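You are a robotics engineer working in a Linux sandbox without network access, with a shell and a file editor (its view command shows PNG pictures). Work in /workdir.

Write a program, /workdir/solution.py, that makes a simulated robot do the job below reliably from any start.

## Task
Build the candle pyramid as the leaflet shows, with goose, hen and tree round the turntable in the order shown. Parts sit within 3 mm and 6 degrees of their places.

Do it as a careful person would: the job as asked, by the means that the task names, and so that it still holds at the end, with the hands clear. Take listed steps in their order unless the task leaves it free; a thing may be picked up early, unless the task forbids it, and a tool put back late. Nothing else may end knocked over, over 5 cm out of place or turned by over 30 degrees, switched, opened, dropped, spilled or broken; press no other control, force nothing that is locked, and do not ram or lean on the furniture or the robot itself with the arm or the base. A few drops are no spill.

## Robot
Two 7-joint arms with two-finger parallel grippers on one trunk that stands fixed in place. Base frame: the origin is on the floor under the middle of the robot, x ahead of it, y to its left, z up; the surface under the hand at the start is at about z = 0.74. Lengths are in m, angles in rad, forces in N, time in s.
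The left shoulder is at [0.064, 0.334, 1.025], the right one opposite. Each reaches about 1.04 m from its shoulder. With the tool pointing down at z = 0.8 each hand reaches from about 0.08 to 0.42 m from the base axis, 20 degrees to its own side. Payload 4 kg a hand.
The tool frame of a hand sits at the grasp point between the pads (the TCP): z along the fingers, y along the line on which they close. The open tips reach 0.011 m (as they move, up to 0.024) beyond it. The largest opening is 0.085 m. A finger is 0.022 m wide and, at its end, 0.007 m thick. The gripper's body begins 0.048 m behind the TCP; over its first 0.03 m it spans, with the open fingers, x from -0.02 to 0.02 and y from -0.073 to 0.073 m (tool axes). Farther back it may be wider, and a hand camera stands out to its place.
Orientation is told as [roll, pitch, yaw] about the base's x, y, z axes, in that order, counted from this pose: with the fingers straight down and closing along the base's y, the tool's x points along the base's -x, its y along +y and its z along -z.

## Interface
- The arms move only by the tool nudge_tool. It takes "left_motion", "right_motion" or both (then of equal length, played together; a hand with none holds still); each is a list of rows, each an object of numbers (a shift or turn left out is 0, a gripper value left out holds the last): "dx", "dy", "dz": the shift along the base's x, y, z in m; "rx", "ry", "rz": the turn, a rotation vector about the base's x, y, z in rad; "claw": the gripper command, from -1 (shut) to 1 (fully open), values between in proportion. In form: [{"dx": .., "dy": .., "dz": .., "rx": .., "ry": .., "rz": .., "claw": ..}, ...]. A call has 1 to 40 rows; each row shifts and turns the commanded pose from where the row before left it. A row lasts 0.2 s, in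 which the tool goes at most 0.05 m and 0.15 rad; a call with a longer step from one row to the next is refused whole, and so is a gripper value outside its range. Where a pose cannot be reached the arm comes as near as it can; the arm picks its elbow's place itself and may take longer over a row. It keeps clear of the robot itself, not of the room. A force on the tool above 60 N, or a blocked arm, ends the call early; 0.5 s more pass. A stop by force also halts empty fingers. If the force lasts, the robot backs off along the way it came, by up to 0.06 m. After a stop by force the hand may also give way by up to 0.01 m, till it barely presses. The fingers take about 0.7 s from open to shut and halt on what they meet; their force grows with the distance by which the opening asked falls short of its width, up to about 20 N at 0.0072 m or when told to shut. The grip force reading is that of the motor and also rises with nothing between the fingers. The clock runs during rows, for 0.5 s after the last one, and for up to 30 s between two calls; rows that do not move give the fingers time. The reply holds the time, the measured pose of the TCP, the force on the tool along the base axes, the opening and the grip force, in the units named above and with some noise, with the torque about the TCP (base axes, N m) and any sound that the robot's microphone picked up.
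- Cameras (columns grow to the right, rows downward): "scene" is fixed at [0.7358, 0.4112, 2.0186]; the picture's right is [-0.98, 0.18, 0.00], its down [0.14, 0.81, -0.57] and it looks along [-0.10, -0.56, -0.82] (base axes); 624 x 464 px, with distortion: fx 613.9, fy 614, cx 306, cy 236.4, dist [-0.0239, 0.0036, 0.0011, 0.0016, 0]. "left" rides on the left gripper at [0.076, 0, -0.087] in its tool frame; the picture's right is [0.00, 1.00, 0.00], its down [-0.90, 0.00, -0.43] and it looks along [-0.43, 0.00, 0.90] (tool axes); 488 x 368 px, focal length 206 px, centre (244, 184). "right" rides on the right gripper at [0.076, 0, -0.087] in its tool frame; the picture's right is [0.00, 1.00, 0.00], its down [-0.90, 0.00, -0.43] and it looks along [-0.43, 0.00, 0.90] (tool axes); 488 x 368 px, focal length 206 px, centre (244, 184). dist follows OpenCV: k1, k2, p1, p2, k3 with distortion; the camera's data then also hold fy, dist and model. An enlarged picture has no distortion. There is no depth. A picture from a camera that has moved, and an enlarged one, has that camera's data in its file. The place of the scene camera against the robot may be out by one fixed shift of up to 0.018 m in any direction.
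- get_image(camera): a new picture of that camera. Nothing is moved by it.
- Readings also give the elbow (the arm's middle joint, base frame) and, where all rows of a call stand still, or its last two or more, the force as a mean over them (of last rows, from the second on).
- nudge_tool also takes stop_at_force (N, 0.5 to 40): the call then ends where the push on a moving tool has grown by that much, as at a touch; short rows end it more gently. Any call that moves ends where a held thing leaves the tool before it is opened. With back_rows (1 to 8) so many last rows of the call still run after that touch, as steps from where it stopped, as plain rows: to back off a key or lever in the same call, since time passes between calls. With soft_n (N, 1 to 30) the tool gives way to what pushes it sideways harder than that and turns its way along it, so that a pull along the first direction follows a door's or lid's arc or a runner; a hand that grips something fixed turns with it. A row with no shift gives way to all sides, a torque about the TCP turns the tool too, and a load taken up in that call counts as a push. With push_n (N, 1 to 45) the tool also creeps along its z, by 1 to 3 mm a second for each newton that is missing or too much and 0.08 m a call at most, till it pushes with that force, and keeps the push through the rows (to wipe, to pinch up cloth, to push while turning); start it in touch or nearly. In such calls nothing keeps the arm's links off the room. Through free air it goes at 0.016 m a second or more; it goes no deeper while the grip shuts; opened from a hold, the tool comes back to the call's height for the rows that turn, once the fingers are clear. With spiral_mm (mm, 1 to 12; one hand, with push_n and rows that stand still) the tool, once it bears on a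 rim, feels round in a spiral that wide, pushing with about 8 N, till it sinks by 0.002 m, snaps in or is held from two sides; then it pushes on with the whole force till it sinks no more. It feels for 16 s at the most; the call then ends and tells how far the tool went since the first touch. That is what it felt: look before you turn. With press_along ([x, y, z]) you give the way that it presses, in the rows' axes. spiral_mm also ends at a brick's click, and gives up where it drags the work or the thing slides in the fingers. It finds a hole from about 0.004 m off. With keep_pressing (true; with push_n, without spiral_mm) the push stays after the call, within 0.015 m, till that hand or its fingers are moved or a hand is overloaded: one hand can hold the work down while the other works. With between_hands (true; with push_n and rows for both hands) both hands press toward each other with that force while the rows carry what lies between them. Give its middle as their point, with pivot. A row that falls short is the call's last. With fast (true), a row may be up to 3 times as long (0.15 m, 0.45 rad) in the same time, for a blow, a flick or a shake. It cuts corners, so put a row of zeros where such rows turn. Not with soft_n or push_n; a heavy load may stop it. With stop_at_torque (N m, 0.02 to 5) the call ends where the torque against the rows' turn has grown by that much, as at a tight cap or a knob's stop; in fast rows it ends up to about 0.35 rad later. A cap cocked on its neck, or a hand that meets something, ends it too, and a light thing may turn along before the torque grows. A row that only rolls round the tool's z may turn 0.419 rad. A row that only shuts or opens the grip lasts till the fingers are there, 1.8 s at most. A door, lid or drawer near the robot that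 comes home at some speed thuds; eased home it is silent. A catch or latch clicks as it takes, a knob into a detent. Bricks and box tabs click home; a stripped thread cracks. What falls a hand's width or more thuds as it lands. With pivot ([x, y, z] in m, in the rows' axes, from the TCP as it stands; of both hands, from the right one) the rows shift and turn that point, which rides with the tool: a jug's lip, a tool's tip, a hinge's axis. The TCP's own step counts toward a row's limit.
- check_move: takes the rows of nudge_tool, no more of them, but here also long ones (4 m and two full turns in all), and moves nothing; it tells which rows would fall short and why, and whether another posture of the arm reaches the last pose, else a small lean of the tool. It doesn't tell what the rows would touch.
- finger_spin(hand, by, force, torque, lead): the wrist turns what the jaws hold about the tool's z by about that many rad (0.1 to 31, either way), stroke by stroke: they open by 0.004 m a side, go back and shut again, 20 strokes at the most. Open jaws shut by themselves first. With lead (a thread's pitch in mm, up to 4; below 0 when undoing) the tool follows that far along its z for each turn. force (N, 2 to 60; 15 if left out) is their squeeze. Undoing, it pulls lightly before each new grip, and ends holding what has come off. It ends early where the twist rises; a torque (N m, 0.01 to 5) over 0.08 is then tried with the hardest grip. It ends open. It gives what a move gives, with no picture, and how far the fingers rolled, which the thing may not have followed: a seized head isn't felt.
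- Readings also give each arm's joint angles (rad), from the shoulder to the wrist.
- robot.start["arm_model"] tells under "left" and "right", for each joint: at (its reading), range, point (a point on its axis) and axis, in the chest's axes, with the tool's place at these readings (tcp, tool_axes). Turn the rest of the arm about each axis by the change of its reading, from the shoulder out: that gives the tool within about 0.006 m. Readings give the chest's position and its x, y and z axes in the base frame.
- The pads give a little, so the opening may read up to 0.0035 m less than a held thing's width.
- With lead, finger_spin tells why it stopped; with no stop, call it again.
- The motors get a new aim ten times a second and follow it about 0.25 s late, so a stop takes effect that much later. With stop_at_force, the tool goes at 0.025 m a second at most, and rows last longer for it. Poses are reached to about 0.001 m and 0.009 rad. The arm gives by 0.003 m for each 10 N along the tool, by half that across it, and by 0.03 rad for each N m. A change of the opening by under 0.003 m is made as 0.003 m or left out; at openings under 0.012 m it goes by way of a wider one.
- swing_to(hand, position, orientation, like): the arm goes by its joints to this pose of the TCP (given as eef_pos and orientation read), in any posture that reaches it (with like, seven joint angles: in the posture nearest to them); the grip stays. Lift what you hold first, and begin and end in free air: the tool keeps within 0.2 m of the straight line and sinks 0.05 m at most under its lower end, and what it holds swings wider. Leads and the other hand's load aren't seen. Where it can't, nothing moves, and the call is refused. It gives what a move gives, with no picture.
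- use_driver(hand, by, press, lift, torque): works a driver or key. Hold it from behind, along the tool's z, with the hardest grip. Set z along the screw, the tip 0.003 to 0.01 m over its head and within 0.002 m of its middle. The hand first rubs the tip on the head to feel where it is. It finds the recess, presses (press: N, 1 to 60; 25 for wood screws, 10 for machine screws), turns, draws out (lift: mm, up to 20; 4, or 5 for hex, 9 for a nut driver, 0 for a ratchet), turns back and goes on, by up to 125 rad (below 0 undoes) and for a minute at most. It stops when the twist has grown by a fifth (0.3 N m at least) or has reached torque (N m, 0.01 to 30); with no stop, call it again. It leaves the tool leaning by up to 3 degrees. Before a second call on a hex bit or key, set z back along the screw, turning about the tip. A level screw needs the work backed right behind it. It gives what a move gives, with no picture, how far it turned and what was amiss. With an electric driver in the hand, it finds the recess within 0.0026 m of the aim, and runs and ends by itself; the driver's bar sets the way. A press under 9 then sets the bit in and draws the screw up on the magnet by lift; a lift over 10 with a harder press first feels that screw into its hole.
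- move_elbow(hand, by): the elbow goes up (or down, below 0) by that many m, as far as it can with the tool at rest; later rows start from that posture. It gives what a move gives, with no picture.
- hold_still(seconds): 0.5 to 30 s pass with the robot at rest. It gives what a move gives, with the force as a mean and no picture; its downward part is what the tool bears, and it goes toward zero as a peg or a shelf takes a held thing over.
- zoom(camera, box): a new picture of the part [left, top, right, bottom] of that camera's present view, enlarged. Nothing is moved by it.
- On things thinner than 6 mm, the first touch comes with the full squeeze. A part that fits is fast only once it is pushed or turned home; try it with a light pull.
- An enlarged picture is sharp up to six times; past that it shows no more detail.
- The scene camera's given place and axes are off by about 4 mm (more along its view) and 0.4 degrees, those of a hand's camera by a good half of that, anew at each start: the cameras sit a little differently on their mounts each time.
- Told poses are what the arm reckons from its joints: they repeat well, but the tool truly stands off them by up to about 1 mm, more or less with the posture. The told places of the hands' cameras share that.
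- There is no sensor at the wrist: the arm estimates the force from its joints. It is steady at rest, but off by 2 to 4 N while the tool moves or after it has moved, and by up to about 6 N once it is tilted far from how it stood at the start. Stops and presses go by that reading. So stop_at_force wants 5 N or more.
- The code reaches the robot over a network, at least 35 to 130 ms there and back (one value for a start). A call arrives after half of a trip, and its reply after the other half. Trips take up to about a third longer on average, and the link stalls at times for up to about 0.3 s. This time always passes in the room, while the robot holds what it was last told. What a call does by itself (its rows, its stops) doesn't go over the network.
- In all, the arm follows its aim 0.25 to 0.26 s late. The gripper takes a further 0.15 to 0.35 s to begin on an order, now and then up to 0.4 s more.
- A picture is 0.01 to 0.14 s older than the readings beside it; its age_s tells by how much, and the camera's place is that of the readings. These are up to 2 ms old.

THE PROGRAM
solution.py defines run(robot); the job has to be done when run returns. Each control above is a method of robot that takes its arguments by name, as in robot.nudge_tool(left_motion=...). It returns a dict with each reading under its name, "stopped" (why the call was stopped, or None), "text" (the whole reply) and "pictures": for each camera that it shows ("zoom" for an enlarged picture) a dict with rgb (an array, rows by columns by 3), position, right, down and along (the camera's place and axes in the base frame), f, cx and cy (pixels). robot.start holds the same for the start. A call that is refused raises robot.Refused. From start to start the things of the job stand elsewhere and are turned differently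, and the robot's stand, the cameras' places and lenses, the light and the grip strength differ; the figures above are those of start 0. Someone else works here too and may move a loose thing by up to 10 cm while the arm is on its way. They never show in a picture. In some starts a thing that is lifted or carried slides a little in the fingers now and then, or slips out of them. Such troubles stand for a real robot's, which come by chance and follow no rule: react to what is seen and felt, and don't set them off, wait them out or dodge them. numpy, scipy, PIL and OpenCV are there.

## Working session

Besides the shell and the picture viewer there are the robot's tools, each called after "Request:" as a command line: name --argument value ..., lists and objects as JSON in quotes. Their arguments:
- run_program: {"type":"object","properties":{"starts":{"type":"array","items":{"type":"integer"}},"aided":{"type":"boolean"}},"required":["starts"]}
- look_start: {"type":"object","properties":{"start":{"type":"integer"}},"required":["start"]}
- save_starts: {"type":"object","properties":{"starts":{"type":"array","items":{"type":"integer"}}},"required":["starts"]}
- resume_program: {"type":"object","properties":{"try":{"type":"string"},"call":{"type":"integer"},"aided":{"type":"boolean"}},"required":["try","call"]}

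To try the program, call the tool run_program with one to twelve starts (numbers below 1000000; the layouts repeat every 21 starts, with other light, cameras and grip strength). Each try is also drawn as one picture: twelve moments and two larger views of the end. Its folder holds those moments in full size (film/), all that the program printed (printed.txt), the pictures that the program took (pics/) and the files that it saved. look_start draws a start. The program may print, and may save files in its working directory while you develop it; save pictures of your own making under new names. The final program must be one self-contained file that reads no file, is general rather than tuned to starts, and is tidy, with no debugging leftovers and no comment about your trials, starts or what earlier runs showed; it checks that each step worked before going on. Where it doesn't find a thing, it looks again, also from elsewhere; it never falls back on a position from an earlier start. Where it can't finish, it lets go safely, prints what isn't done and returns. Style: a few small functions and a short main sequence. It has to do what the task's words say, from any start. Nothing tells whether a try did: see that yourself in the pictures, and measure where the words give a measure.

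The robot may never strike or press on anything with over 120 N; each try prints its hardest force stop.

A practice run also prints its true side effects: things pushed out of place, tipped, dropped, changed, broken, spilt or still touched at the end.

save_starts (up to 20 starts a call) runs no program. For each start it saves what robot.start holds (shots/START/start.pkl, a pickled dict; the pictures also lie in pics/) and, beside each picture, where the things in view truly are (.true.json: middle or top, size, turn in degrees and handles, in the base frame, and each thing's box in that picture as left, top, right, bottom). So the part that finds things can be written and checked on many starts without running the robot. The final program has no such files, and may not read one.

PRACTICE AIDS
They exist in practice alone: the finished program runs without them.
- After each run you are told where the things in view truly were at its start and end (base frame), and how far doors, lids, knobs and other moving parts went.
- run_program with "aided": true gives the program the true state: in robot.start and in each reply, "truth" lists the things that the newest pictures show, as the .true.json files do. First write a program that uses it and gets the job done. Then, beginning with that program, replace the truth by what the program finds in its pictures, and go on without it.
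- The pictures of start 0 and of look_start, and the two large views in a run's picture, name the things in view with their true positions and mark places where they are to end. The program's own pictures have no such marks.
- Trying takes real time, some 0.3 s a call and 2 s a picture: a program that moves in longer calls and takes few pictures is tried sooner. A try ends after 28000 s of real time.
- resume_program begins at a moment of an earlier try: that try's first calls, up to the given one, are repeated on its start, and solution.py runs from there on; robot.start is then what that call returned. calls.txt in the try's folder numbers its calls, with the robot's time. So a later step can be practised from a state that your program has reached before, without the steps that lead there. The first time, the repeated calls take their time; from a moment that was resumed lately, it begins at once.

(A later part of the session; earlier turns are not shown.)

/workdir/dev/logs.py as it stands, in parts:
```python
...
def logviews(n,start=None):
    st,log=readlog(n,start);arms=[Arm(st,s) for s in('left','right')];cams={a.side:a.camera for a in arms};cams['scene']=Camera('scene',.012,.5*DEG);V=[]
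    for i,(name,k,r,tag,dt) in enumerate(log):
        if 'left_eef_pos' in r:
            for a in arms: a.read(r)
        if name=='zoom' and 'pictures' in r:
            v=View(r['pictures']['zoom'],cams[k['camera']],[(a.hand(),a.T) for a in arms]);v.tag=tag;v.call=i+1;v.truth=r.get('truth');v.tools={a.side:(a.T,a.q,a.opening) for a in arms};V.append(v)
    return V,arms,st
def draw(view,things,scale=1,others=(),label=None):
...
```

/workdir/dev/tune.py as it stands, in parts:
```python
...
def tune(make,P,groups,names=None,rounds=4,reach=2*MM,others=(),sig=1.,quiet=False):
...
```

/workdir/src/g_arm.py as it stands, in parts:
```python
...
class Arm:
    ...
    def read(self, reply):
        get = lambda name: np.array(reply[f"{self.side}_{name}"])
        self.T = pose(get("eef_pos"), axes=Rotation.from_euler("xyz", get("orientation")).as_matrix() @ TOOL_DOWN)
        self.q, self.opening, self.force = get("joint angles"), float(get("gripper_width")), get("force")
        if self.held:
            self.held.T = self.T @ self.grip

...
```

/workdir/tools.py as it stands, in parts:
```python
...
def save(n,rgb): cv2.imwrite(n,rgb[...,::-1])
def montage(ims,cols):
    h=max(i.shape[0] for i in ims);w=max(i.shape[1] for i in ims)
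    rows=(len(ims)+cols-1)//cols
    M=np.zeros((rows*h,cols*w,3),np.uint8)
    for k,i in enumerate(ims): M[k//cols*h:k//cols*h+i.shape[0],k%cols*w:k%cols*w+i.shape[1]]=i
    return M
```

```bash
cd /workdir; cat src/g_arm.py src/h_path.py src/j_rig.py
```

```text
# ---------------------------------------------------------------- the robot's body

TOOL_DOWN = np.diag([-1.0, 1.0, -1.0])
FULL_OPENING = 0.085
HAND_CAMERA = pose((0.076, 0, -0.087), axes=np.array([[0, -0.903, -0.4297], [1, 0, 0], [0, -0.4297, 0.903]]))
BALL = unit(np.random.default_rng(1).normal(size=(300, 3)))


def finger_tip(opening):
    """How far the finger tips reach beyond the TCP."""
    return np.sqrt(0.05715 ** 2 - (opening / 2 - 0.0049) ** 2) - 0.032


def link(start, end, radius, half_width):
    ends = np.vstack([polar(radius, np.arange(0, 360, 45))[:, :2] + at for at in (start, end)])
    return [Solid([(x, y, z) for x in (-half_width, half_width) for y, z in ends], OTHER, 4)]


@functools.cache
def hand_shape(opening_mm):
    half, tip = opening_mm / 2, finger_tip(opening_mm * MM) / MM
    solids = block((-20, 20), (-19, 19), (-80, -48), OTHER, spacing=4)
    solids += block((-30, 30), (-42, 42), (-105, -74), OTHER, 8, spacing=6)
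    knuckle = np.array([half - 12.5, tip - 51 - 47.5])
    for side in (np.array([1, 1]), np.array([-1, 1])):
        inner, outer = np.array([half + 7.8, tip - 44.6]), np.array([half + 25.7, tip - 51])
        elbow = np.array([54.5 + 7.6 * half / 42.5, -63 - 24 * half / 42.5])
        solids += block((-11, 11), sorted(side[0] * np.array([half, half + 7])), (tip - 37.5, tip), OTHER)
        solids += link(side * (half + 7, tip - 24), side * outer, 6, 13.5) + link(side * inner, side * outer, 6, 13.5)
        solids += link(side * (12.7, -76.6), side * inner, 6, 19.5) + link(side * outer, side * elbow, 6, 13.5)
        solids += link(side * (30.6, -83), side * elbow, 6, 10)
    return Shape(solids)


WRIST_BALLS = np.array([[0, 0, -0.115, 0.043], [0, 0, -0.145, 0.046], [0, 0, -0.175, 0.046], [0, 0, -0.21, 0.046],
                        [0.08, 0, -0.1, 0.034], [0.05, 0, -0.115, 0.025],
                        [-0.055, 0.022, -0.165, 0.028], [-0.055, -0.022, -0.165, 0.028]])


class Arm:
    """One arm: its kinematics, its latest readings and what it holds."""

    def __init__(self, start, side):
        model, chest = start["arm_model"][side], np.array(start["chest position"])
        self.side, self.limits = side, np.array(model["range"])
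        self.points, self.axes = np.array(model["point"]) + chest, unit(model["axis"])
        self.home = pose(model["tcp"] + chest, axes=Rotation.from_matrix(np.transpose(model["tool_axes"])).as_matrix())
        for j, angle in enumerate(model["at"]):
            back = pose(self.points[j], -angle * self.axes[j]) @ pose(-self.points[j])
            self.points[j:], self.axes[j:] = apply(back, self.points[j:]), self.axes[j:] @ back[:3, :3].T
            self.home = back @ self.home
        self.shoulder = np.r_[self.points[0, :2], self.points[1, 2]]
        self.lengths = np.diff(np.r_[self.points[[1, 3, 5], 2], self.home[2, 3]])
        self.camera = Camera(side, 3 * MM, 0.3 * DEG)
        self.held, self.grip = None, np.eye(4)
        self.read(start)

    def read(self, reply):
        get = lambda name: np.array(reply[f"{self.side}_{name}"])
        self.T = pose(get("eef_pos"), axes=Rotation.from_euler("xyz", get("orientation")).as_matrix() @ TOOL_DOWN)
        self.q, self.opening, self.force = get("joint angles"), float(get("gripper_width")), get("force")
        if self.held:
            self.held.T = self.T @ self.grip

    def forward(self, q):
        """Tool poses, and the joints' places and axes, for a stack of postures."""
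        R, shift, places, axes = np.eye(3), np.zeros((len(q), 3)), [], []
        for point, axis, angle in zip(self.points, self.axes, q.T[:, :, None, None]):
            places.append(R @ point + shift)
            K = np.cross(np.eye(3), axis)
            R = R @ (np.eye(3) + np.sin(angle) * K + (1 - np.cos(angle)) * K @ K)
            axes.append(R @ axis)
            shift = places[-1] - R @ point
        return pose(shift, axes=R) @ self.home, np.stack(places, 1), np.stack(axes, 1)

    def follow(self, q, T):
        """The postures next to q that put the tool at T, and whether they do within the joints' ranges."""
        q = np.broadcast_to(q, np.broadcast_shapes(q.shape, T.shape[:-2] + (7,))).reshape(-1, 7)
        for _ in range(7):
            tool, places, axes = self.forward(q)
            error = gap(tool, T)
            J = np.concatenate([np.cross(axes, tool[:, None, :3, 3] - places), axes], 2)
            step = (J @ np.linalg.solve(J.transpose(0, 2, 1) @ J + 1e-5 * np.eye(6), error[..., None]))[..., 0]
            q = q + step / np.maximum(1, norm(step) / 0.4)[:, None]
        return q, (norm(error) < 5e-4) & (self.slack(q) > 0.06)

    def slack(self, q):
        return np.minimum(q - self.limits[:, 0], self.limits[:, 1] - q).min(-1)

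    def postures(self, T):
        """Rough postures for a stack of tool poses, with what each costs (infinite: out of reach)."""
        upper, lower, hand = self.lengths
        reach = T[:, None, :3, 3] - hand * T[:, None, :3, 2] - self.shoulder
        bend = (norm(reach) ** 2 - upper ** 2 - lower ** 2) / (2 * upper * lower)
        elbow = np.arccos(np.clip(bend, -1, 1))
        lift = np.arctan2(lower * np.sin(elbow), upper + lower * bend)[..., None]
        swivel, out = np.linspace(-1.2, 1.2, 7), unit(reach)
        aside = unit(np.cross(Z, out))
        up = np.cos(swivel)[:, None] * np.cross(out, aside) + np.sin(swivel)[:, None] * aside
        z, y = np.cos(lift) * out + np.sin(lift) * up, np.cross(up, out)
        arm = np.stack([np.cross(y, z), y, z], -1)
        fore = arm @ pose(turn=elbow[..., None] * Y)[..., :3, :3]
        wrist = np.swapaxes(fore, -1, -2) @ T[:, None, :3, :3] @ self.home[:3, :3].T
        elbow = np.broadcast_to(elbow[..., None], z.shape[:2] + (1,))
        q = np.hstack([np.concatenate([zyz(arm, 1), elbow, zyz(wrist, k)], -1) for k in (1, -1)])
        q *= np.sign(self.axes.sum(1))
        cost = (0.25 * np.tile(swivel, 2) ** 2 + 6 * np.maximum(0.4 - self.slack(q), 0)
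                + 2 * np.maximum(0.35 - abs(q[..., 5]), 0) + 1.5 * np.maximum(0.6 - q[..., 3], 0))
        return q, np.where((self.slack(q) > 0.12) & (q[..., 3] > 0.25), cost, np.inf)

    def balls(self, q):
        """Middles and radii of balls that enclose the links and the wrist, for a stack of postures."""
        tool, places, _ = self.forward(q)
        runs = [(1, 3, 8), (3, 5, 7), (5, 6, 3)]
        middles = [places[:, a, None] + np.linspace(0.2 * (a == 1), 1, n, endpoint=False)[:, None]
                   * (places[:, b] - places[:, a])[:, None] for a, b, n in runs]
        radii = np.r_[np.repeat([0.065, 0.058, 0.055], [8, 7, 3]), WRIST_BALLS[:, 3]]
        return np.concatenate(middles + [apply(tool, WRIST_BALLS[:, :3])], 1), radii, tool

    def hand(self, opening=None):
        return hand_shape(2 * round((self.opening if opening is None else opening) / (2 * MM)))

    def cloud(self, q=None, opening=None):
        """Points on the arm's skin."""
        middles, radii, tool = self.balls((self.q if q is None else q)[None])
        post = self.shoulder - np.outer(np.arange(0, 0.3, 0.04), Z)
        balls = np.vstack([middles[0], post])[:, None] + np.r_[radii, [0.055] * len(post)][:, None, None] * BALL
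        return np.vstack([balls.reshape(-1, 3), apply(tool[0], self.hand(opening).skin[:, :3])])


def zyz(R, way):
    return np.stack([np.arctan2(way * R[..., 1, 2], way * R[..., 0, 2]), way * np.arccos(np.clip(R[..., 2, 2], -1, 1)),
                     np.arctan2(way * R[..., 2, 1], -way * R[..., 2, 0])], -1)


# ---------------------------------------------------------------- free space and paths

class Space:
    """What an arm has to keep clear of: the table's top and a cloud of points."""

    def __init__(self, table, clouds):
        self.table, self.tree = table, cKDTree(np.vstack(clouds), balanced_tree=False)

    def clearance(self, points, radii=0.0, limit=0.03):
        """The least room round each set of points (or balls), counted up to limit."""
        far = self.tree.query(points, distance_upper_bound=limit + np.max(radii))[0]
        return np.minimum((np.minimum(far, points[..., 2] - self.table) - radii).min(-1), limit)


class Body:
    """An arm with a given opening and load, thinned out for checking paths."""

    def __init__(self, arm, space, opening=None, load=None):
        self.arm, self.space = arm, space
        points = arm.hand(opening).skin[:, :3]
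        if load is not None:
            points = np.vstack([points, load])
        self.points = points[np.unique(np.round(points / 0.012), axis=0, return_index=True)[1]]

    def room(self, q):
        middles, radii, tool = self.arm.balls(q)
        return np.minimum(self.space.clearance(middles, radii), self.space.clearance(apply(tool, self.points)) - 4 * MM)

    def passable(self, start, end, margins):
        """Whether the straight way between two postures is free, given the room at hand at its ends."""
        swing = abs(end - start) @ [0.8, 0.8, 0.5, 0.6, 0.3, 0.33, 0.1]
        share = np.linspace(0, 1, int(swing / 0.025) + 3)
        need = np.minimum(margins[0] + 0.1 * swing * share, margins[1] + 0.1 * swing * (1 - share))
        need = np.minimum(need - 2 * MM, TRAVEL_ROOM)
        q = start + share[:, None] * (end - start)
        tool = self.arm.forward(q)[0][:, :3, 3]
        line = tool[0] + share[:, None] * (tool[-1] - tool[0])
        if norm(tool - line).max() > 0.16 or tool[:, 2].min() < line[:, 2].min() - 0.035:
            return False
        return all((self.room(q[k::3]) >= need[k::3]).all() for k in (1, 0, 2))

    def path(self, start, goal):
        """Postures that lead from start to goal by straight swings, or None."""
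        rng = np.random.default_rng(0)
        ends = np.array([start, goal])
        if self.passable(start, goal, self.room(ends)):
            return [goal]
        tools = self.arm.forward(ends)[0]
        steps = [[0, 0, 0.07], [0, 0, 0.16], [-0.05, 0, 0.05], [-0.1, 0, 0.12], [-0.15, 0, 0.22]]
        nodes = [ends]
        for q, T in zip(ends, tools):
            out = unit((T[:3, 3] - self.arm.shoulder) * [1, 1, 0])
            lifted, ok = self.arm.follow(q, pose(np.array(steps) @ [out, np.cross(Z, out), Z]) @ T)
            nodes.append(lifted[ok])
        blend = start + rng.uniform(0.1, 0.9, (60, 1)) * (goal - start)
        blend += rng.normal(size=blend.shape) * rng.uniform(0, 0.5, (60, 1)) - rng.uniform(0, 0.5, (60, 1)) * np.eye(7)[1]
        nodes = np.vstack(nodes + [blend[self.arm.slack(blend) > 0.1]])
        room = self.room(nodes)
        keep = (room > TRAVEL_ROOM) | (np.arange(len(nodes)) < 2)
        nodes, room = nodes[keep], room[keep]
        cost, checked = abs(nodes[:, None] - nodes).max(2) + 0.2 * norm(nodes[:, None] - nodes) + 0.8, set()
        for _ in range(150):
            total, before = dijkstra(cost, indices=0, return_predecessors=True)
            if np.isinf(total[1]):
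                break
            route = [1]
            while route[0]:
                route.insert(0, before[route[0]])
            for a, b in zip(route, route[1:]):
                if (a, b) not in checked and not self.passable(nodes[a], nodes[b], room[[a, b]]):
                    cost[a, b] = cost[b, a] = np.inf
                    break
                checked.add((a, b))
            else:
                return list(nodes[route[1:]])
        return None


# ---------------------------------------------------------------- moving and looking

class Trouble(Exception):
    """A step did not go as planned."""


class Rig:
    """The robot, and the things known to be round it."""

    def __init__(self, robot):
        self.robot, self.table, self.things = robot, TABLE, []
        self.arms = [Arm(robot.start, side) for side in ("left", "right")]
        self.scene = Camera("scene", 12 * MM, 0.5 * DEG)
        self.lenses = {name: dict(picture) for name, picture in robot.start["pictures"].items()}

    def call(self, control, **arguments):
        try:
            reply = getattr(self.robot, control)(**arguments)
        except self.robot.Refused as refusal:
            raise Trouble(f"{control} was refused: {refusal}") from None
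        for arm in self.arms:
            if f"{arm.side}_eef_pos" in reply:
                arm.read(reply)
        return reply

    def other(self, arm):
        return self.arms[arm is self.arms[0]]

    def clouds(self, without=()):
        return [apply(t.T, t.shape.skin[:, :3]) for t in self.things if t not in without]

    def body(self, arm):
        """The arm as it is now, among everything else as it is now."""
        space = Space(self.table, self.clouds([arm.held]) + [self.other(arm).cloud()])
        return Body(arm, space, load=apply(arm.grip, arm.held.shape.skin[:, :3]) if arm.held else None)

    def swing(self, arm, path):
        for q in path:
            T = arm.forward(q[None])[0][0]
            angles = Rotation.from_matrix(T[:3, :3] @ TOOL_DOWN).as_euler("xyz")
            reply = self.call("swing_to", hand=arm.side, position=T[:3, 3].tolist(), orientation=angles.tolist(),
                              like=q.tolist())
            if reply["stopped"]:
                raise Trouble(f"the {arm.side} arm was stopped on its way: {reply['stopped']}")

    def slide(self, arm, *goals, opening=None, pace=0.03, **options):
        """Move the tool through these poses in straight lines; returns why it was stopped, if it was."""
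        rows = []
        for start, goal in zip((arm.T,) + goals, goals):
            step = gap(start, goal)
            count = int(max(norm(step[:3]) / pace, norm(step[3:]) / (4 * pace))) + 1
            rows += [dict(zip(("dx", "dy", "dz", "rx", "ry", "rz"), (step / count).tolist())) for _ in range(count)]
        if opening is not None:
            rows = rows or [{}]
            rows[0]["claw"] = float(np.clip(2 * opening / FULL_OPENING - 1, -1, 1))
        for first in range(0, len(rows), 40):
            stopped = self.call("nudge_tool", **{f"{arm.side}_motion": rows[first:first + 40]}, **options)["stopped"]
            if stopped:
                return stopped
        return None

    def snap(self, arm, points=None):
        """A picture from a hand's camera (or, with no arm, the scene's), enlarged to frame these points."""
        camera = arm.camera if arm else self.scene
        lens = self.lenses[camera.name]
        whole = View(lens, camera)
        if arm:
            whole.told = arm.T @ HAND_CAMERA
        low, high = np.zeros(2), whole.size.astype(float)
        if points is not None:
            pixels = np.clip(whole.project(points)[0], 0, whole.size)
            half = whole.size / 2 * np.clip((np.ptp(pixels, axis=0) / whole.size).max(), 1 / 6, 1)
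            middle = np.clip((pixels.min(0) + pixels.max(0)) / 2, half, whole.size - half)
            low, high = middle - half, middle + half
        reply = self.call("zoom", camera=camera.name, box=np.r_[low, high].round(1).tolist())
        return View(reply["pictures"]["zoom"], camera, [(a.hand(), a.T) for a in self.arms])

    def travel(self, arm, tools, costs=0.0):
        """Take the tool to the best of these poses that it can get to; returns that one's index."""
        body = self.body(arm)
        q, cost = arm.postures(tools)
        cost = cost + np.reshape(costs, (-1, 1)) + 0.25 * abs(q - arm.q).max(-1)
        order = np.argsort(cost, axis=None)[:min(240, np.isfinite(cost).sum())]
        tries = 0
        for batch in np.array_split(order, len(order) // 12 + 1) if len(order) else ():
            index = batch // q.shape[1]
            goals, ok = arm.follow(q.reshape(-1, 7)[batch], tools[index])
            ok &= body.room(goals) > 0.5 * TRAVEL_ROOM
            for goal, k in list(zip(goals[ok], index[ok]))[:3]:
                path, tries = body.path(arm.q, goal), tries + 1
                if path:
                    self.swing(arm, path)
                    return k
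            if tries > 6:
                break
        raise Trouble(f"no way was found for the {arm.side} arm")


def viewpoints(target, distance, ways, raised=15):
    """Tool poses whose camera sees the target from these directions, a little above the picture's middle."""
    ways = unit(np.atleast_2d(ways))
    across = unit(np.cross(Z, ways) + 1e-6 * Y)
    eyes = pose(target + distance * ways, axes=np.stack([across, np.cross(across, ways), -ways], -1))
    rolls = yawed(np.arange(0, 360, 30) * DEG) @ pose(turn=-raised * DEG * X) @ inv(HAND_CAMERA)
    return (eyes[:, None] @ rolls).reshape(-1, 4, 4)


def bearing(azimuth, elevation):
    return polar(np.cos(np.multiply(elevation, DEG)), azimuth, np.sin(np.multiply(elevation, DEG)))
```

```bash
cd /workdir; cat dev/lib.py dev/logs.py dev/tune.py dev/t5.py tools.py; cat dev/explore2.py
```

```text
"""dev loader: exec all src files into the caller's namespace"""
import glob,sys,pickle,time
sys.path.insert(0,'/workdir')
from tools import load,truth,save,montage
for _f in sorted(glob.glob('/workdir/src/*.py')): exec(compile(open(_f).read(),_f,'exec'))
np.set_printoptions(precision=4,suppress=True,linewidth=170)
KIND={'pyramid base':'base','turned column':'column','pyramid candle':'candle','pyramid turntable':'turntable','wooden goose':'goose','wooden hen':'hen','wooden apple tree':'tree','pyramid yoke':'yoke','vane hub':'hub','pyramid vane':'vane'}
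def rough_things(tr):
    out=[]
    for t in tr:
        k=KIND[t['name']];sh=SHAPES[k];T=pose(t['centre'],Z*t['yaw']*DEG)
        mid=sh.middle*[0,0,1] if k in('goose','hen') else sh.middle
        out.append(Thing(k,T@pose(-mid)))
    return out
class Rec:
    """wraps the robot: records calls and zoom pictures"""
    def __init__(s,robot): s.r=robot;s.start=robot.start;s.Refused=robot.Refused;s.log=[];s.tag='';s.last=robot.start
    def __getattr__(s,n):
        def f(**k):
            t0=time.time()
            try: r=getattr(s.r,n)(**k)
            except s.r.Refused as e: s.log.append((n,k,{'refused':str(e)},s.tag,0));raise
            s.log.append((n,k,r,s.tag,time.time()-t0))
            if 'clock' in r and 'left_eef_pos' in r: s.last=r
            return r
        return f
    def dump(s): pickle.dump((s.start,s.log),open('log.pkl','wb'))
exec(open('/workdir/dev/lib.py').read())
def rundir(n,start=None):
    g=sorted(glob.glob('/workdir/runs/*' if n is None else f'/workdir/runs/{int(n):03d}_start{"*" if start is None else start}'));return g[-1]
def readlog(n,start=None): return pickle.load(open(rundir(n,start)+'/log.pkl','rb'))
def logviews(n,start=None):
    st,log=readlog(n,start);arms=[Arm(st,s) for s in('left','right')];cams={a.side:a.camera for a in arms};cams['scene']=Camera('scene',.012,.5*DEG);V=[]
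    for i,(name,k,r,tag,dt) in enumerate(log):
        if 'left_eef_pos' in r:
            for a in arms: a.read(r)
        if name=='zoom' and 'pictures' in r:
            v=View(r['pictures']['zoom'],cams[k['camera']],[(a.hand(),a.T) for a in arms]);v.tag=tag;v.call=i+1;v.truth=r.get('truth');v.tools={a.side:(a.T,a.q,a.opening) for a in arms};V.append(v)
    return V,arms,st
def draw(view,things,scale=1,others=(),label=None):
    im=cv2.resize(view.rgb,None,fx=scale,fy=scale,interpolation=cv2.INTER_CUBIC if scale>1 else cv2.INTER_AREA)
    for t in things:
        e=contour(t,view,list(things)+list(others),500)
        if not len(e): continue
        px,n,_=edge_normals(view,apply(t.T,e[:,:3]),e[:,3:]@t.T[:3,:3].T)
        off,st=find_edges(view,px,n,4)
        ok=((abs(off)<1)&(st>0)).any(1)
        for p,o in zip(px,ok): cv2.circle(im,tuple(np.round(((p+.5)*scale-.5)*16).astype(int)),11,(0,255,255) if o else (0,0,255),-1,cv2.LINE_AA,4)
    if label is not None: cv2.putText(im,str(label),(3,14),0,.5,(0,255,0),1)
    return im
def mk(shape,T):
    SHAPES['x']=shape;return Thing('x',T)
exec(open('/workdir/dev/logs.py').read())
import inspect
def defaults(f): return {k:v.default for k,v in inspect.signature(f).parameters.items()}
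FREE=np.repeat([.02,.3],3);UP=np.array([.02,.02,.003,.005,.005,.5]);FLAT=np.array([.02,.02,1e-4,1e-3,1e-3,.5])
def tune(make,P,groups,names=None,rounds=4,reach=2*MM,others=(),sig=1.,quiet=False):
    P=dict(P);names=list(P) if names is None else names
    for it in range(rounds):
        sh=make(**P);H=0;g=0;ms=[]
        var=[make(**{**P,n:P[n]+.1}) for n in names]
        trees=[cKDTree(np.c_[s.edges[:,:3],.003*abs(s.edges[:,3:6])]) for s in var]
        for Ts,views,sp in groups:
            th=[mk(sh,T) for T in Ts];fit(th,views,[sp]*len(th),others,reach=reach);Ts[:]=[t.T for t in th];ms+=[round(float(t.match),2) for t in th]
            for t in th:
                A=[];b=[]
                for k,v in enumerate(views):
                    e=contour(t,v,th+list(others),600)
                    if len(e)<10: continue
                    Xw=apply(t.T,e[:,:3]);px,n,pull=edge_normals(v,Xw,e[:,3:]@t.T[:3,:3].T)
                    span=max(3,reach/(1+it*.4)*np.median(norm(pull)))
                    off,st=find_edges(v,px,n,span)
                    J=np.zeros((len(e),len(names)+6+6*len(views)))
                    for j,s in enumerate(var):
                        _,i=trees[j].query(np.c_[e[:,:3],.003*abs(e[:,3:6])])
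                        d=s.edges[i,:3]-e[:,:3];d-=e[:,3:6]*(d*e[:,3:6]).sum(1)[:,None]
                        d[norm(d)>.4*MM]=0
                        J[:,j]=(d@t.T[:3,:3].T*pull).sum(1)/.1
                    J[:,len(names):len(names)+6]=twist_rows(Xw,pull,t.T[:3,3])
                    J[:,len(names)+6+6*k:][:,:6]=-twist_rows(Xw,pull,v.T[:3,3])
                    A.append(J);b.append((off,st,np.full(len(e),span)))
                if not A: continue
                J=np.vstack(A);off,st,sc=map(np.concatenate,zip(*b))
                prior=np.r_[np.full(len(names),sig),sp,np.tile(VIEW_SLIP,len(views))]**-2.
                step,info=robust_step(J,off,st,sc,prior,0*prior)
                n=len(names);Hs=np.linalg.inv(np.linalg.inv(info)[:n,:n]);H=H+Hs;g=g+Hs@step[:n]
        d=np.linalg.solve(H,g)
        for n,x in zip(names,d): P[n]=float(P[n]+x)
    print(ms,', '.join(f'{n}={P[n]:.2f}' for n in names))
    if not quiet: print('   sd',np.sqrt(np.diag(np.linalg.inv(H))).round(2))
    return P
def rect(v,o,ex,ey,xs,ys,s=6,step=5):
    gx=np.arange(xs[0],xs[1],1/s);gy=np.arange(ys[1],ys[0],-1/s)
    P=np.array(o)+MM*(gx[None,:,None]*ex+gy[:,None,None]*ey)
    im=sample(v.rgb,v.project(P)[0]).copy()
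    for x in range(int(np.ceil(xs[0]/step))*step,xs[1],step):
        u=int((x-xs[0])*s);im[::4,u]=(0,255,255) if x%(2*step)==0 else (0,0,255)
        if x%(2*step)==0: cv2.putText(im,str(x),(u,10),0,.35,(255,255,255))
    for y in range(int(np.floor(ys[0]/step)+1)*step,ys[1],step):
        u=int((ys[1]-y)*s);im[u,::4]=(0,255,255) if y%(2*step)==0 else (0,0,255)
        if y%(2*step)==0: cv2.putText(im,str(y),(0,u),0,.4,(255,255,255))
    return im
def hcat(ims):
    h=max(i.shape[0] for i in ims);return np.hstack([np.pad(i,((0,h-i.shape[0]),(0,4),(0,0))) for i in ims])
def vcat(ims):
    h=max(i.shape[1] for i in ims);return np.vstack([np.pad(i,((0,4),(0,h-i.shape[1]),(0,0))) for i in ims])
def ray(v,u,w):
    C=v.T;return C[:3,3],unit(C[:3,:3]@np.r_[(np.array([u,w])-v.centre)/v.f,1])
def tri(*obs):
    A=0;b=0
    for p,u,v in obs:
        o,d=ray(p,u,v);M=np.eye(3)-np.outer(d,d);A=A+M;b=b+M@o
    return np.linalg.solve(A,b)
def onz(p,u,v,z):
    o,d=ray(p,u,v);return o+d*(z-o[2])/d[2]
def best(shape,Ts,V,sp,reach=6*MM,others=()):
    L=[mk(shape,T) for T in Ts]
    for t in L: fit([t],V,[sp],others,reach=reach)
    return max(L,key=lambda t:t.match)
def euler(T): return np.r_[T[:3,3],Rotation.from_matrix(T[:3,:3]).as_euler('xyz',degrees=True)].round(4)
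exec(open('/workdir/dev/tune.py').read())
V,arms,st=logviews(8)
def base(R0=118,h0=10,R=116.5,h=30,rs=76,r1=12.2,z1=43.5,hs=6.8,rc=96,r2=11,z2=48,hc=8.6,rf=17.5,zf=31,rb=13.1,zb=46,hb=5.3):
    s=lathe([(R0,0),(R0,h0)],sides=64,spacing=4)+lathe([(R,h0+4)]+rounded(R,h,2),sides=64,spacing=4);r=[]
    for a in (90,210,330):
        s+=lathe([(r1,h),(r1,z1)],RED,polar(rs,a));r+=[round_rim(hs,z1,polar(rs,a))]
        s+=lathe([(rf,h),(rf,zf),(r2,zf),(r2,z2)],OTHER,polar(rc,a+180));r+=[round_rim(hc,z2,polar(rc,a+180))]
    s+=lathe([(rb,h),(rb,zb)],OTHER);r+=[round_rim(hb,zb)]
    return Shape(s,r)
P=defaults(base);T=pose((.702,.131,.74),Z*-90*DEG);Vb=V[5:12]
for it in range(4):
    b=mk(base(**P),T);fit([b],Vb,[FLAT],reach=(6 if it==0 else 2)*MM,calibrate=True);print(euler(b.T),b.match,gap(np.eye(4),arms[0].camera.fix))
    Ts=[b.T];P=tune(base,P,[(Ts,Vb,FLAT)],[n for n in P if n not in('zf','z2')],2,quiet=True);T=Ts[0];P['zf']=P['h']+1
b=mk(base(**P),T)
P=defaults(hub_shape);P['z0']=3;T=pose((.601,-.408,.74),Z*79*DEG);Vh=V[27:31]
for it in range(4):
    h=mk(hub_shape(**P),T);fit([h],Vh,[FLAT],reach=(6 if it==0 else 2)*MM,calibrate=True);print(euler(h.T),h.match,gap(np.eye(4),arms[1].camera.fix))
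    Ts=[h.T];P=tune(hub_shape,P,[(Ts,Vh,FLAT)],[n for n in P if n not in('zt','R')],2,quiet=True);T=Ts[0]
h=mk(hub_shape(**P),T)
pickle.dump([a.camera.fix for a in arms],open('tmp/fix8.pkl','wb'))
save('tmp/a.png',vcat([hcat([draw(V[i],[b]) for i in (7,9,10,11)]),hcat([draw(V[i],[h]) for i in (27,29,30)]+[rect(V[15],(.8,.4,.745),X,Y,(-100,140),(-90,90),2,10)]),
 hcat([rect(V[12],(.64,.345,.752),X,Y,(-80,80),(-100,100),2.5,10),rect(V[24],(.72,-.2,.752),Y,-X,(-190,190),(-70,70),2.5,10),rect(V[18],(.6,.52,.752),X,Y,(-80,80),(-80,80),2.5,10)])]))
import pickle,cv2,numpy as np,json
def load(s): return pickle.load(open(f'/workdir/shots/{s}/start.pkl','rb'))
def truth(s,c='scene'): return json.load(open(f'/workdir/shots/{s}/pics/000_{c}.true.json'))['things']
def save(n,rgb): cv2.imwrite(n,rgb[...,::-1])
def montage(ims,cols):
    h=max(i.shape[0] for i in ims);w=max(i.shape[1] for i in ims)
    rows=(len(ims)+cols-1)//cols
    M=np.zeros((rows*h,cols*w,3),np.uint8)
    for k,i in enumerate(ims): M[k//cols*h:k//cols*h+i.shape[0],k%cols*w:k%cols*w+i.shape[1]]=i
    return M
exec(open('/workdir/dev/lib.py').read())
def run(robot):
    rec=Rec(robot);rig=Rig(rec);L,R=rig.arms
    rig.things=rough_things(robot.start['truth']);get=lambda k:[t for t in rig.things if t.kind==k]
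    B=get('base')[0].T[:3,3]
    SHAPES['wall']=Shape(block((250,400),(-250,250),(0,320),spacing=10));rig.things.append(Thing('wall',pose((B[0],0.02,.74))))
    def look(arm,tag,X,dist,daz,el,half,raised=15):
        rec.tag=tag;X=np.array(X)
        az=np.degrees(np.arctan2(*(arm.shoulder-X)[[1,0]]))+daz
        t0=time.time()
        try: rig.travel(arm,viewpoints(X,dist,bearing(az,el),raised))
        except Trouble as e: print(tag,daz,el,e);return False
        rig.snap(arm,X+half*BALL);return True
    try:
        # the right gripper seen by the left camera
        P=np.array([.42,-.05,1.05])
        rig.travel(R,pose(P,axes=TOOL_DOWN)[None])
        look(L,'hand',P+[0,0,.09],.33,0,5,.15)
        rig.slide(R,moved(R.T,np.r_[0,0,0,0,0,1.57]));rig.snap(L,P+[0,0,.09]+.15*BALL)
        rig.slide(R,opening=.02);rig.snap(L,P+[0,0,.04]+.08*BALL);rig.snap(R)
        rig.slide(R,moved(R.T,np.r_[0,0,0,0,0,-.8]));rig.snap(L,P+[0,0,.04]+.08*BALL)
        rig.slide(R,moved(R.T,np.r_[0,0,0,0,0,-1.57]));rig.snap(L,P+[0,0,.09]+.15*BALL)
        rec.tag='tiny'
        for d in (.0003,.0003,-.0003,-.001,.005): rig.slide(R,moved(R.T,np.r_[d,d,d,0,0,d*5]))
        rig.slide(R,opening=.085)
        rig.travel(R,pose((.35,-.45,1.1),axes=TOOL_DOWN)[None])
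        for dist,daz,el,ra in [(.22,0,80,10),(.4,0,70,-5),(.25,70,50,25),(.25,-60,45,15),(.3,0,45,30)]: look(L,'base',B+[0,0,.03],dist,daz,el,.135,ra)
        for k in range(2):
            X=apply(get('base')[0].T,np.array([polar(.076,90+120*k,.04)]))[0];look(L,'base',X,.18,30*k,55,.06,10)
        X=get('column')[1].T[:3,3]+[-.03,0,.04]
        for dist,daz,el in [(.3,0,75),(.25,60,40),(.28,-70,45)]: look(L,'stand',X,dist,daz,el,.12)
        X=get('yoke')[0].T[:3,3]
        for dist,daz,el in [(.25,0,60),(.3,40,50),(.3,-40,50)]: look(L,'yoke',X+[0,-.03,0],dist,daz,el,.12)
        X=get('turntable')[0].T[:3,3]
        for dist,daz,el in [(.3,0,80),(.25,60,35),(.25,-70,35),(.22,150,45)]: look(L,'turntable',X+[.02,0,.05],dist,daz,el,.11)
        for k in ('goose','hen'):
            t=get(k)[0];a=np.degrees(np.arctan2(t.T[1,0],t.T[0,0]))-np.degrees(np.arctan2(*(L.shoulder-t.T[:3,3])[[1,0]]))
            for d in (90,-90): look(L,k,t.T[:3,3]+[0,0,.025],.22,a+d,38,.035)
        rig.travel(L,pose((.35,.45,1.1),axes=TOOL_DOWN)[None])
        for dist,daz,el in [(.3,0,80),(.25,40,50),(.25,-50,50)]: look(R,'rack',(.73,-.2,.76),dist,daz,el,.18)
        for dist,daz,el,ra in [(.17,0,80,10),(.3,0,70,-5),(.2,70,40,25),(.2,-70,40,10)]: look(R,'hub',get('hub')[0].T[:3,3]+[0,0,.025],dist,daz,el,.042,ra)
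        for dist,daz,el,ra in [(.2,0,70,10),(.25,30,45,0),(.22,-30,50,20)]: look(R,'vane',(.888,-.09,.75),dist,daz,el,.062,ra)
        for dist,daz,el,ra in [(.2,0,80,10),(.2,70,45,20),(.2,-70,45,20)]: look(R,'vane',(.752,-.114,.775),dist,daz,el,.062,ra)
        look(R,'tree',get('tree')[0].T[:3,3]+[0,0,.025],.22,80,38,.035)
        for daz in (0,35): look(R,'leaflet',(1.05,0,.88),.5,daz,30,.28)
    finally: rec.dump()
```

View /workdir/start0/pics/000_scene.png

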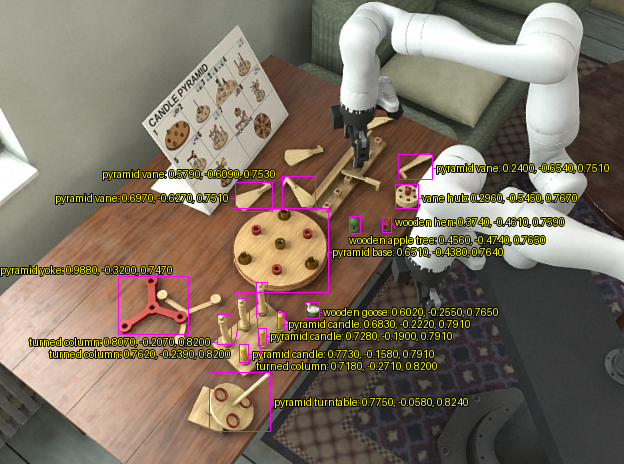

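```bash
cd /workdir; cat > dev/t6.py <<'EOF'
exec(open('/workdir/dev/tune.py').read())
V,arms,st=logviews(8)
print(len(V))
save('tmp/a.png',montage([draw(v,[],1,label=i) for i,v in list(enumerate(V))[0:12]],4))
save('tmp/b.png',montage([draw(v,[],1,label=i) for i,v in list(enumerate(V))[12:24]],4))
save('tmp/c.png',montage([draw(v,[],1,label=i) for i,v in list(enumerate(V))[24:40]],4))
EOF
python dev/t6.py
```

```text
40
```

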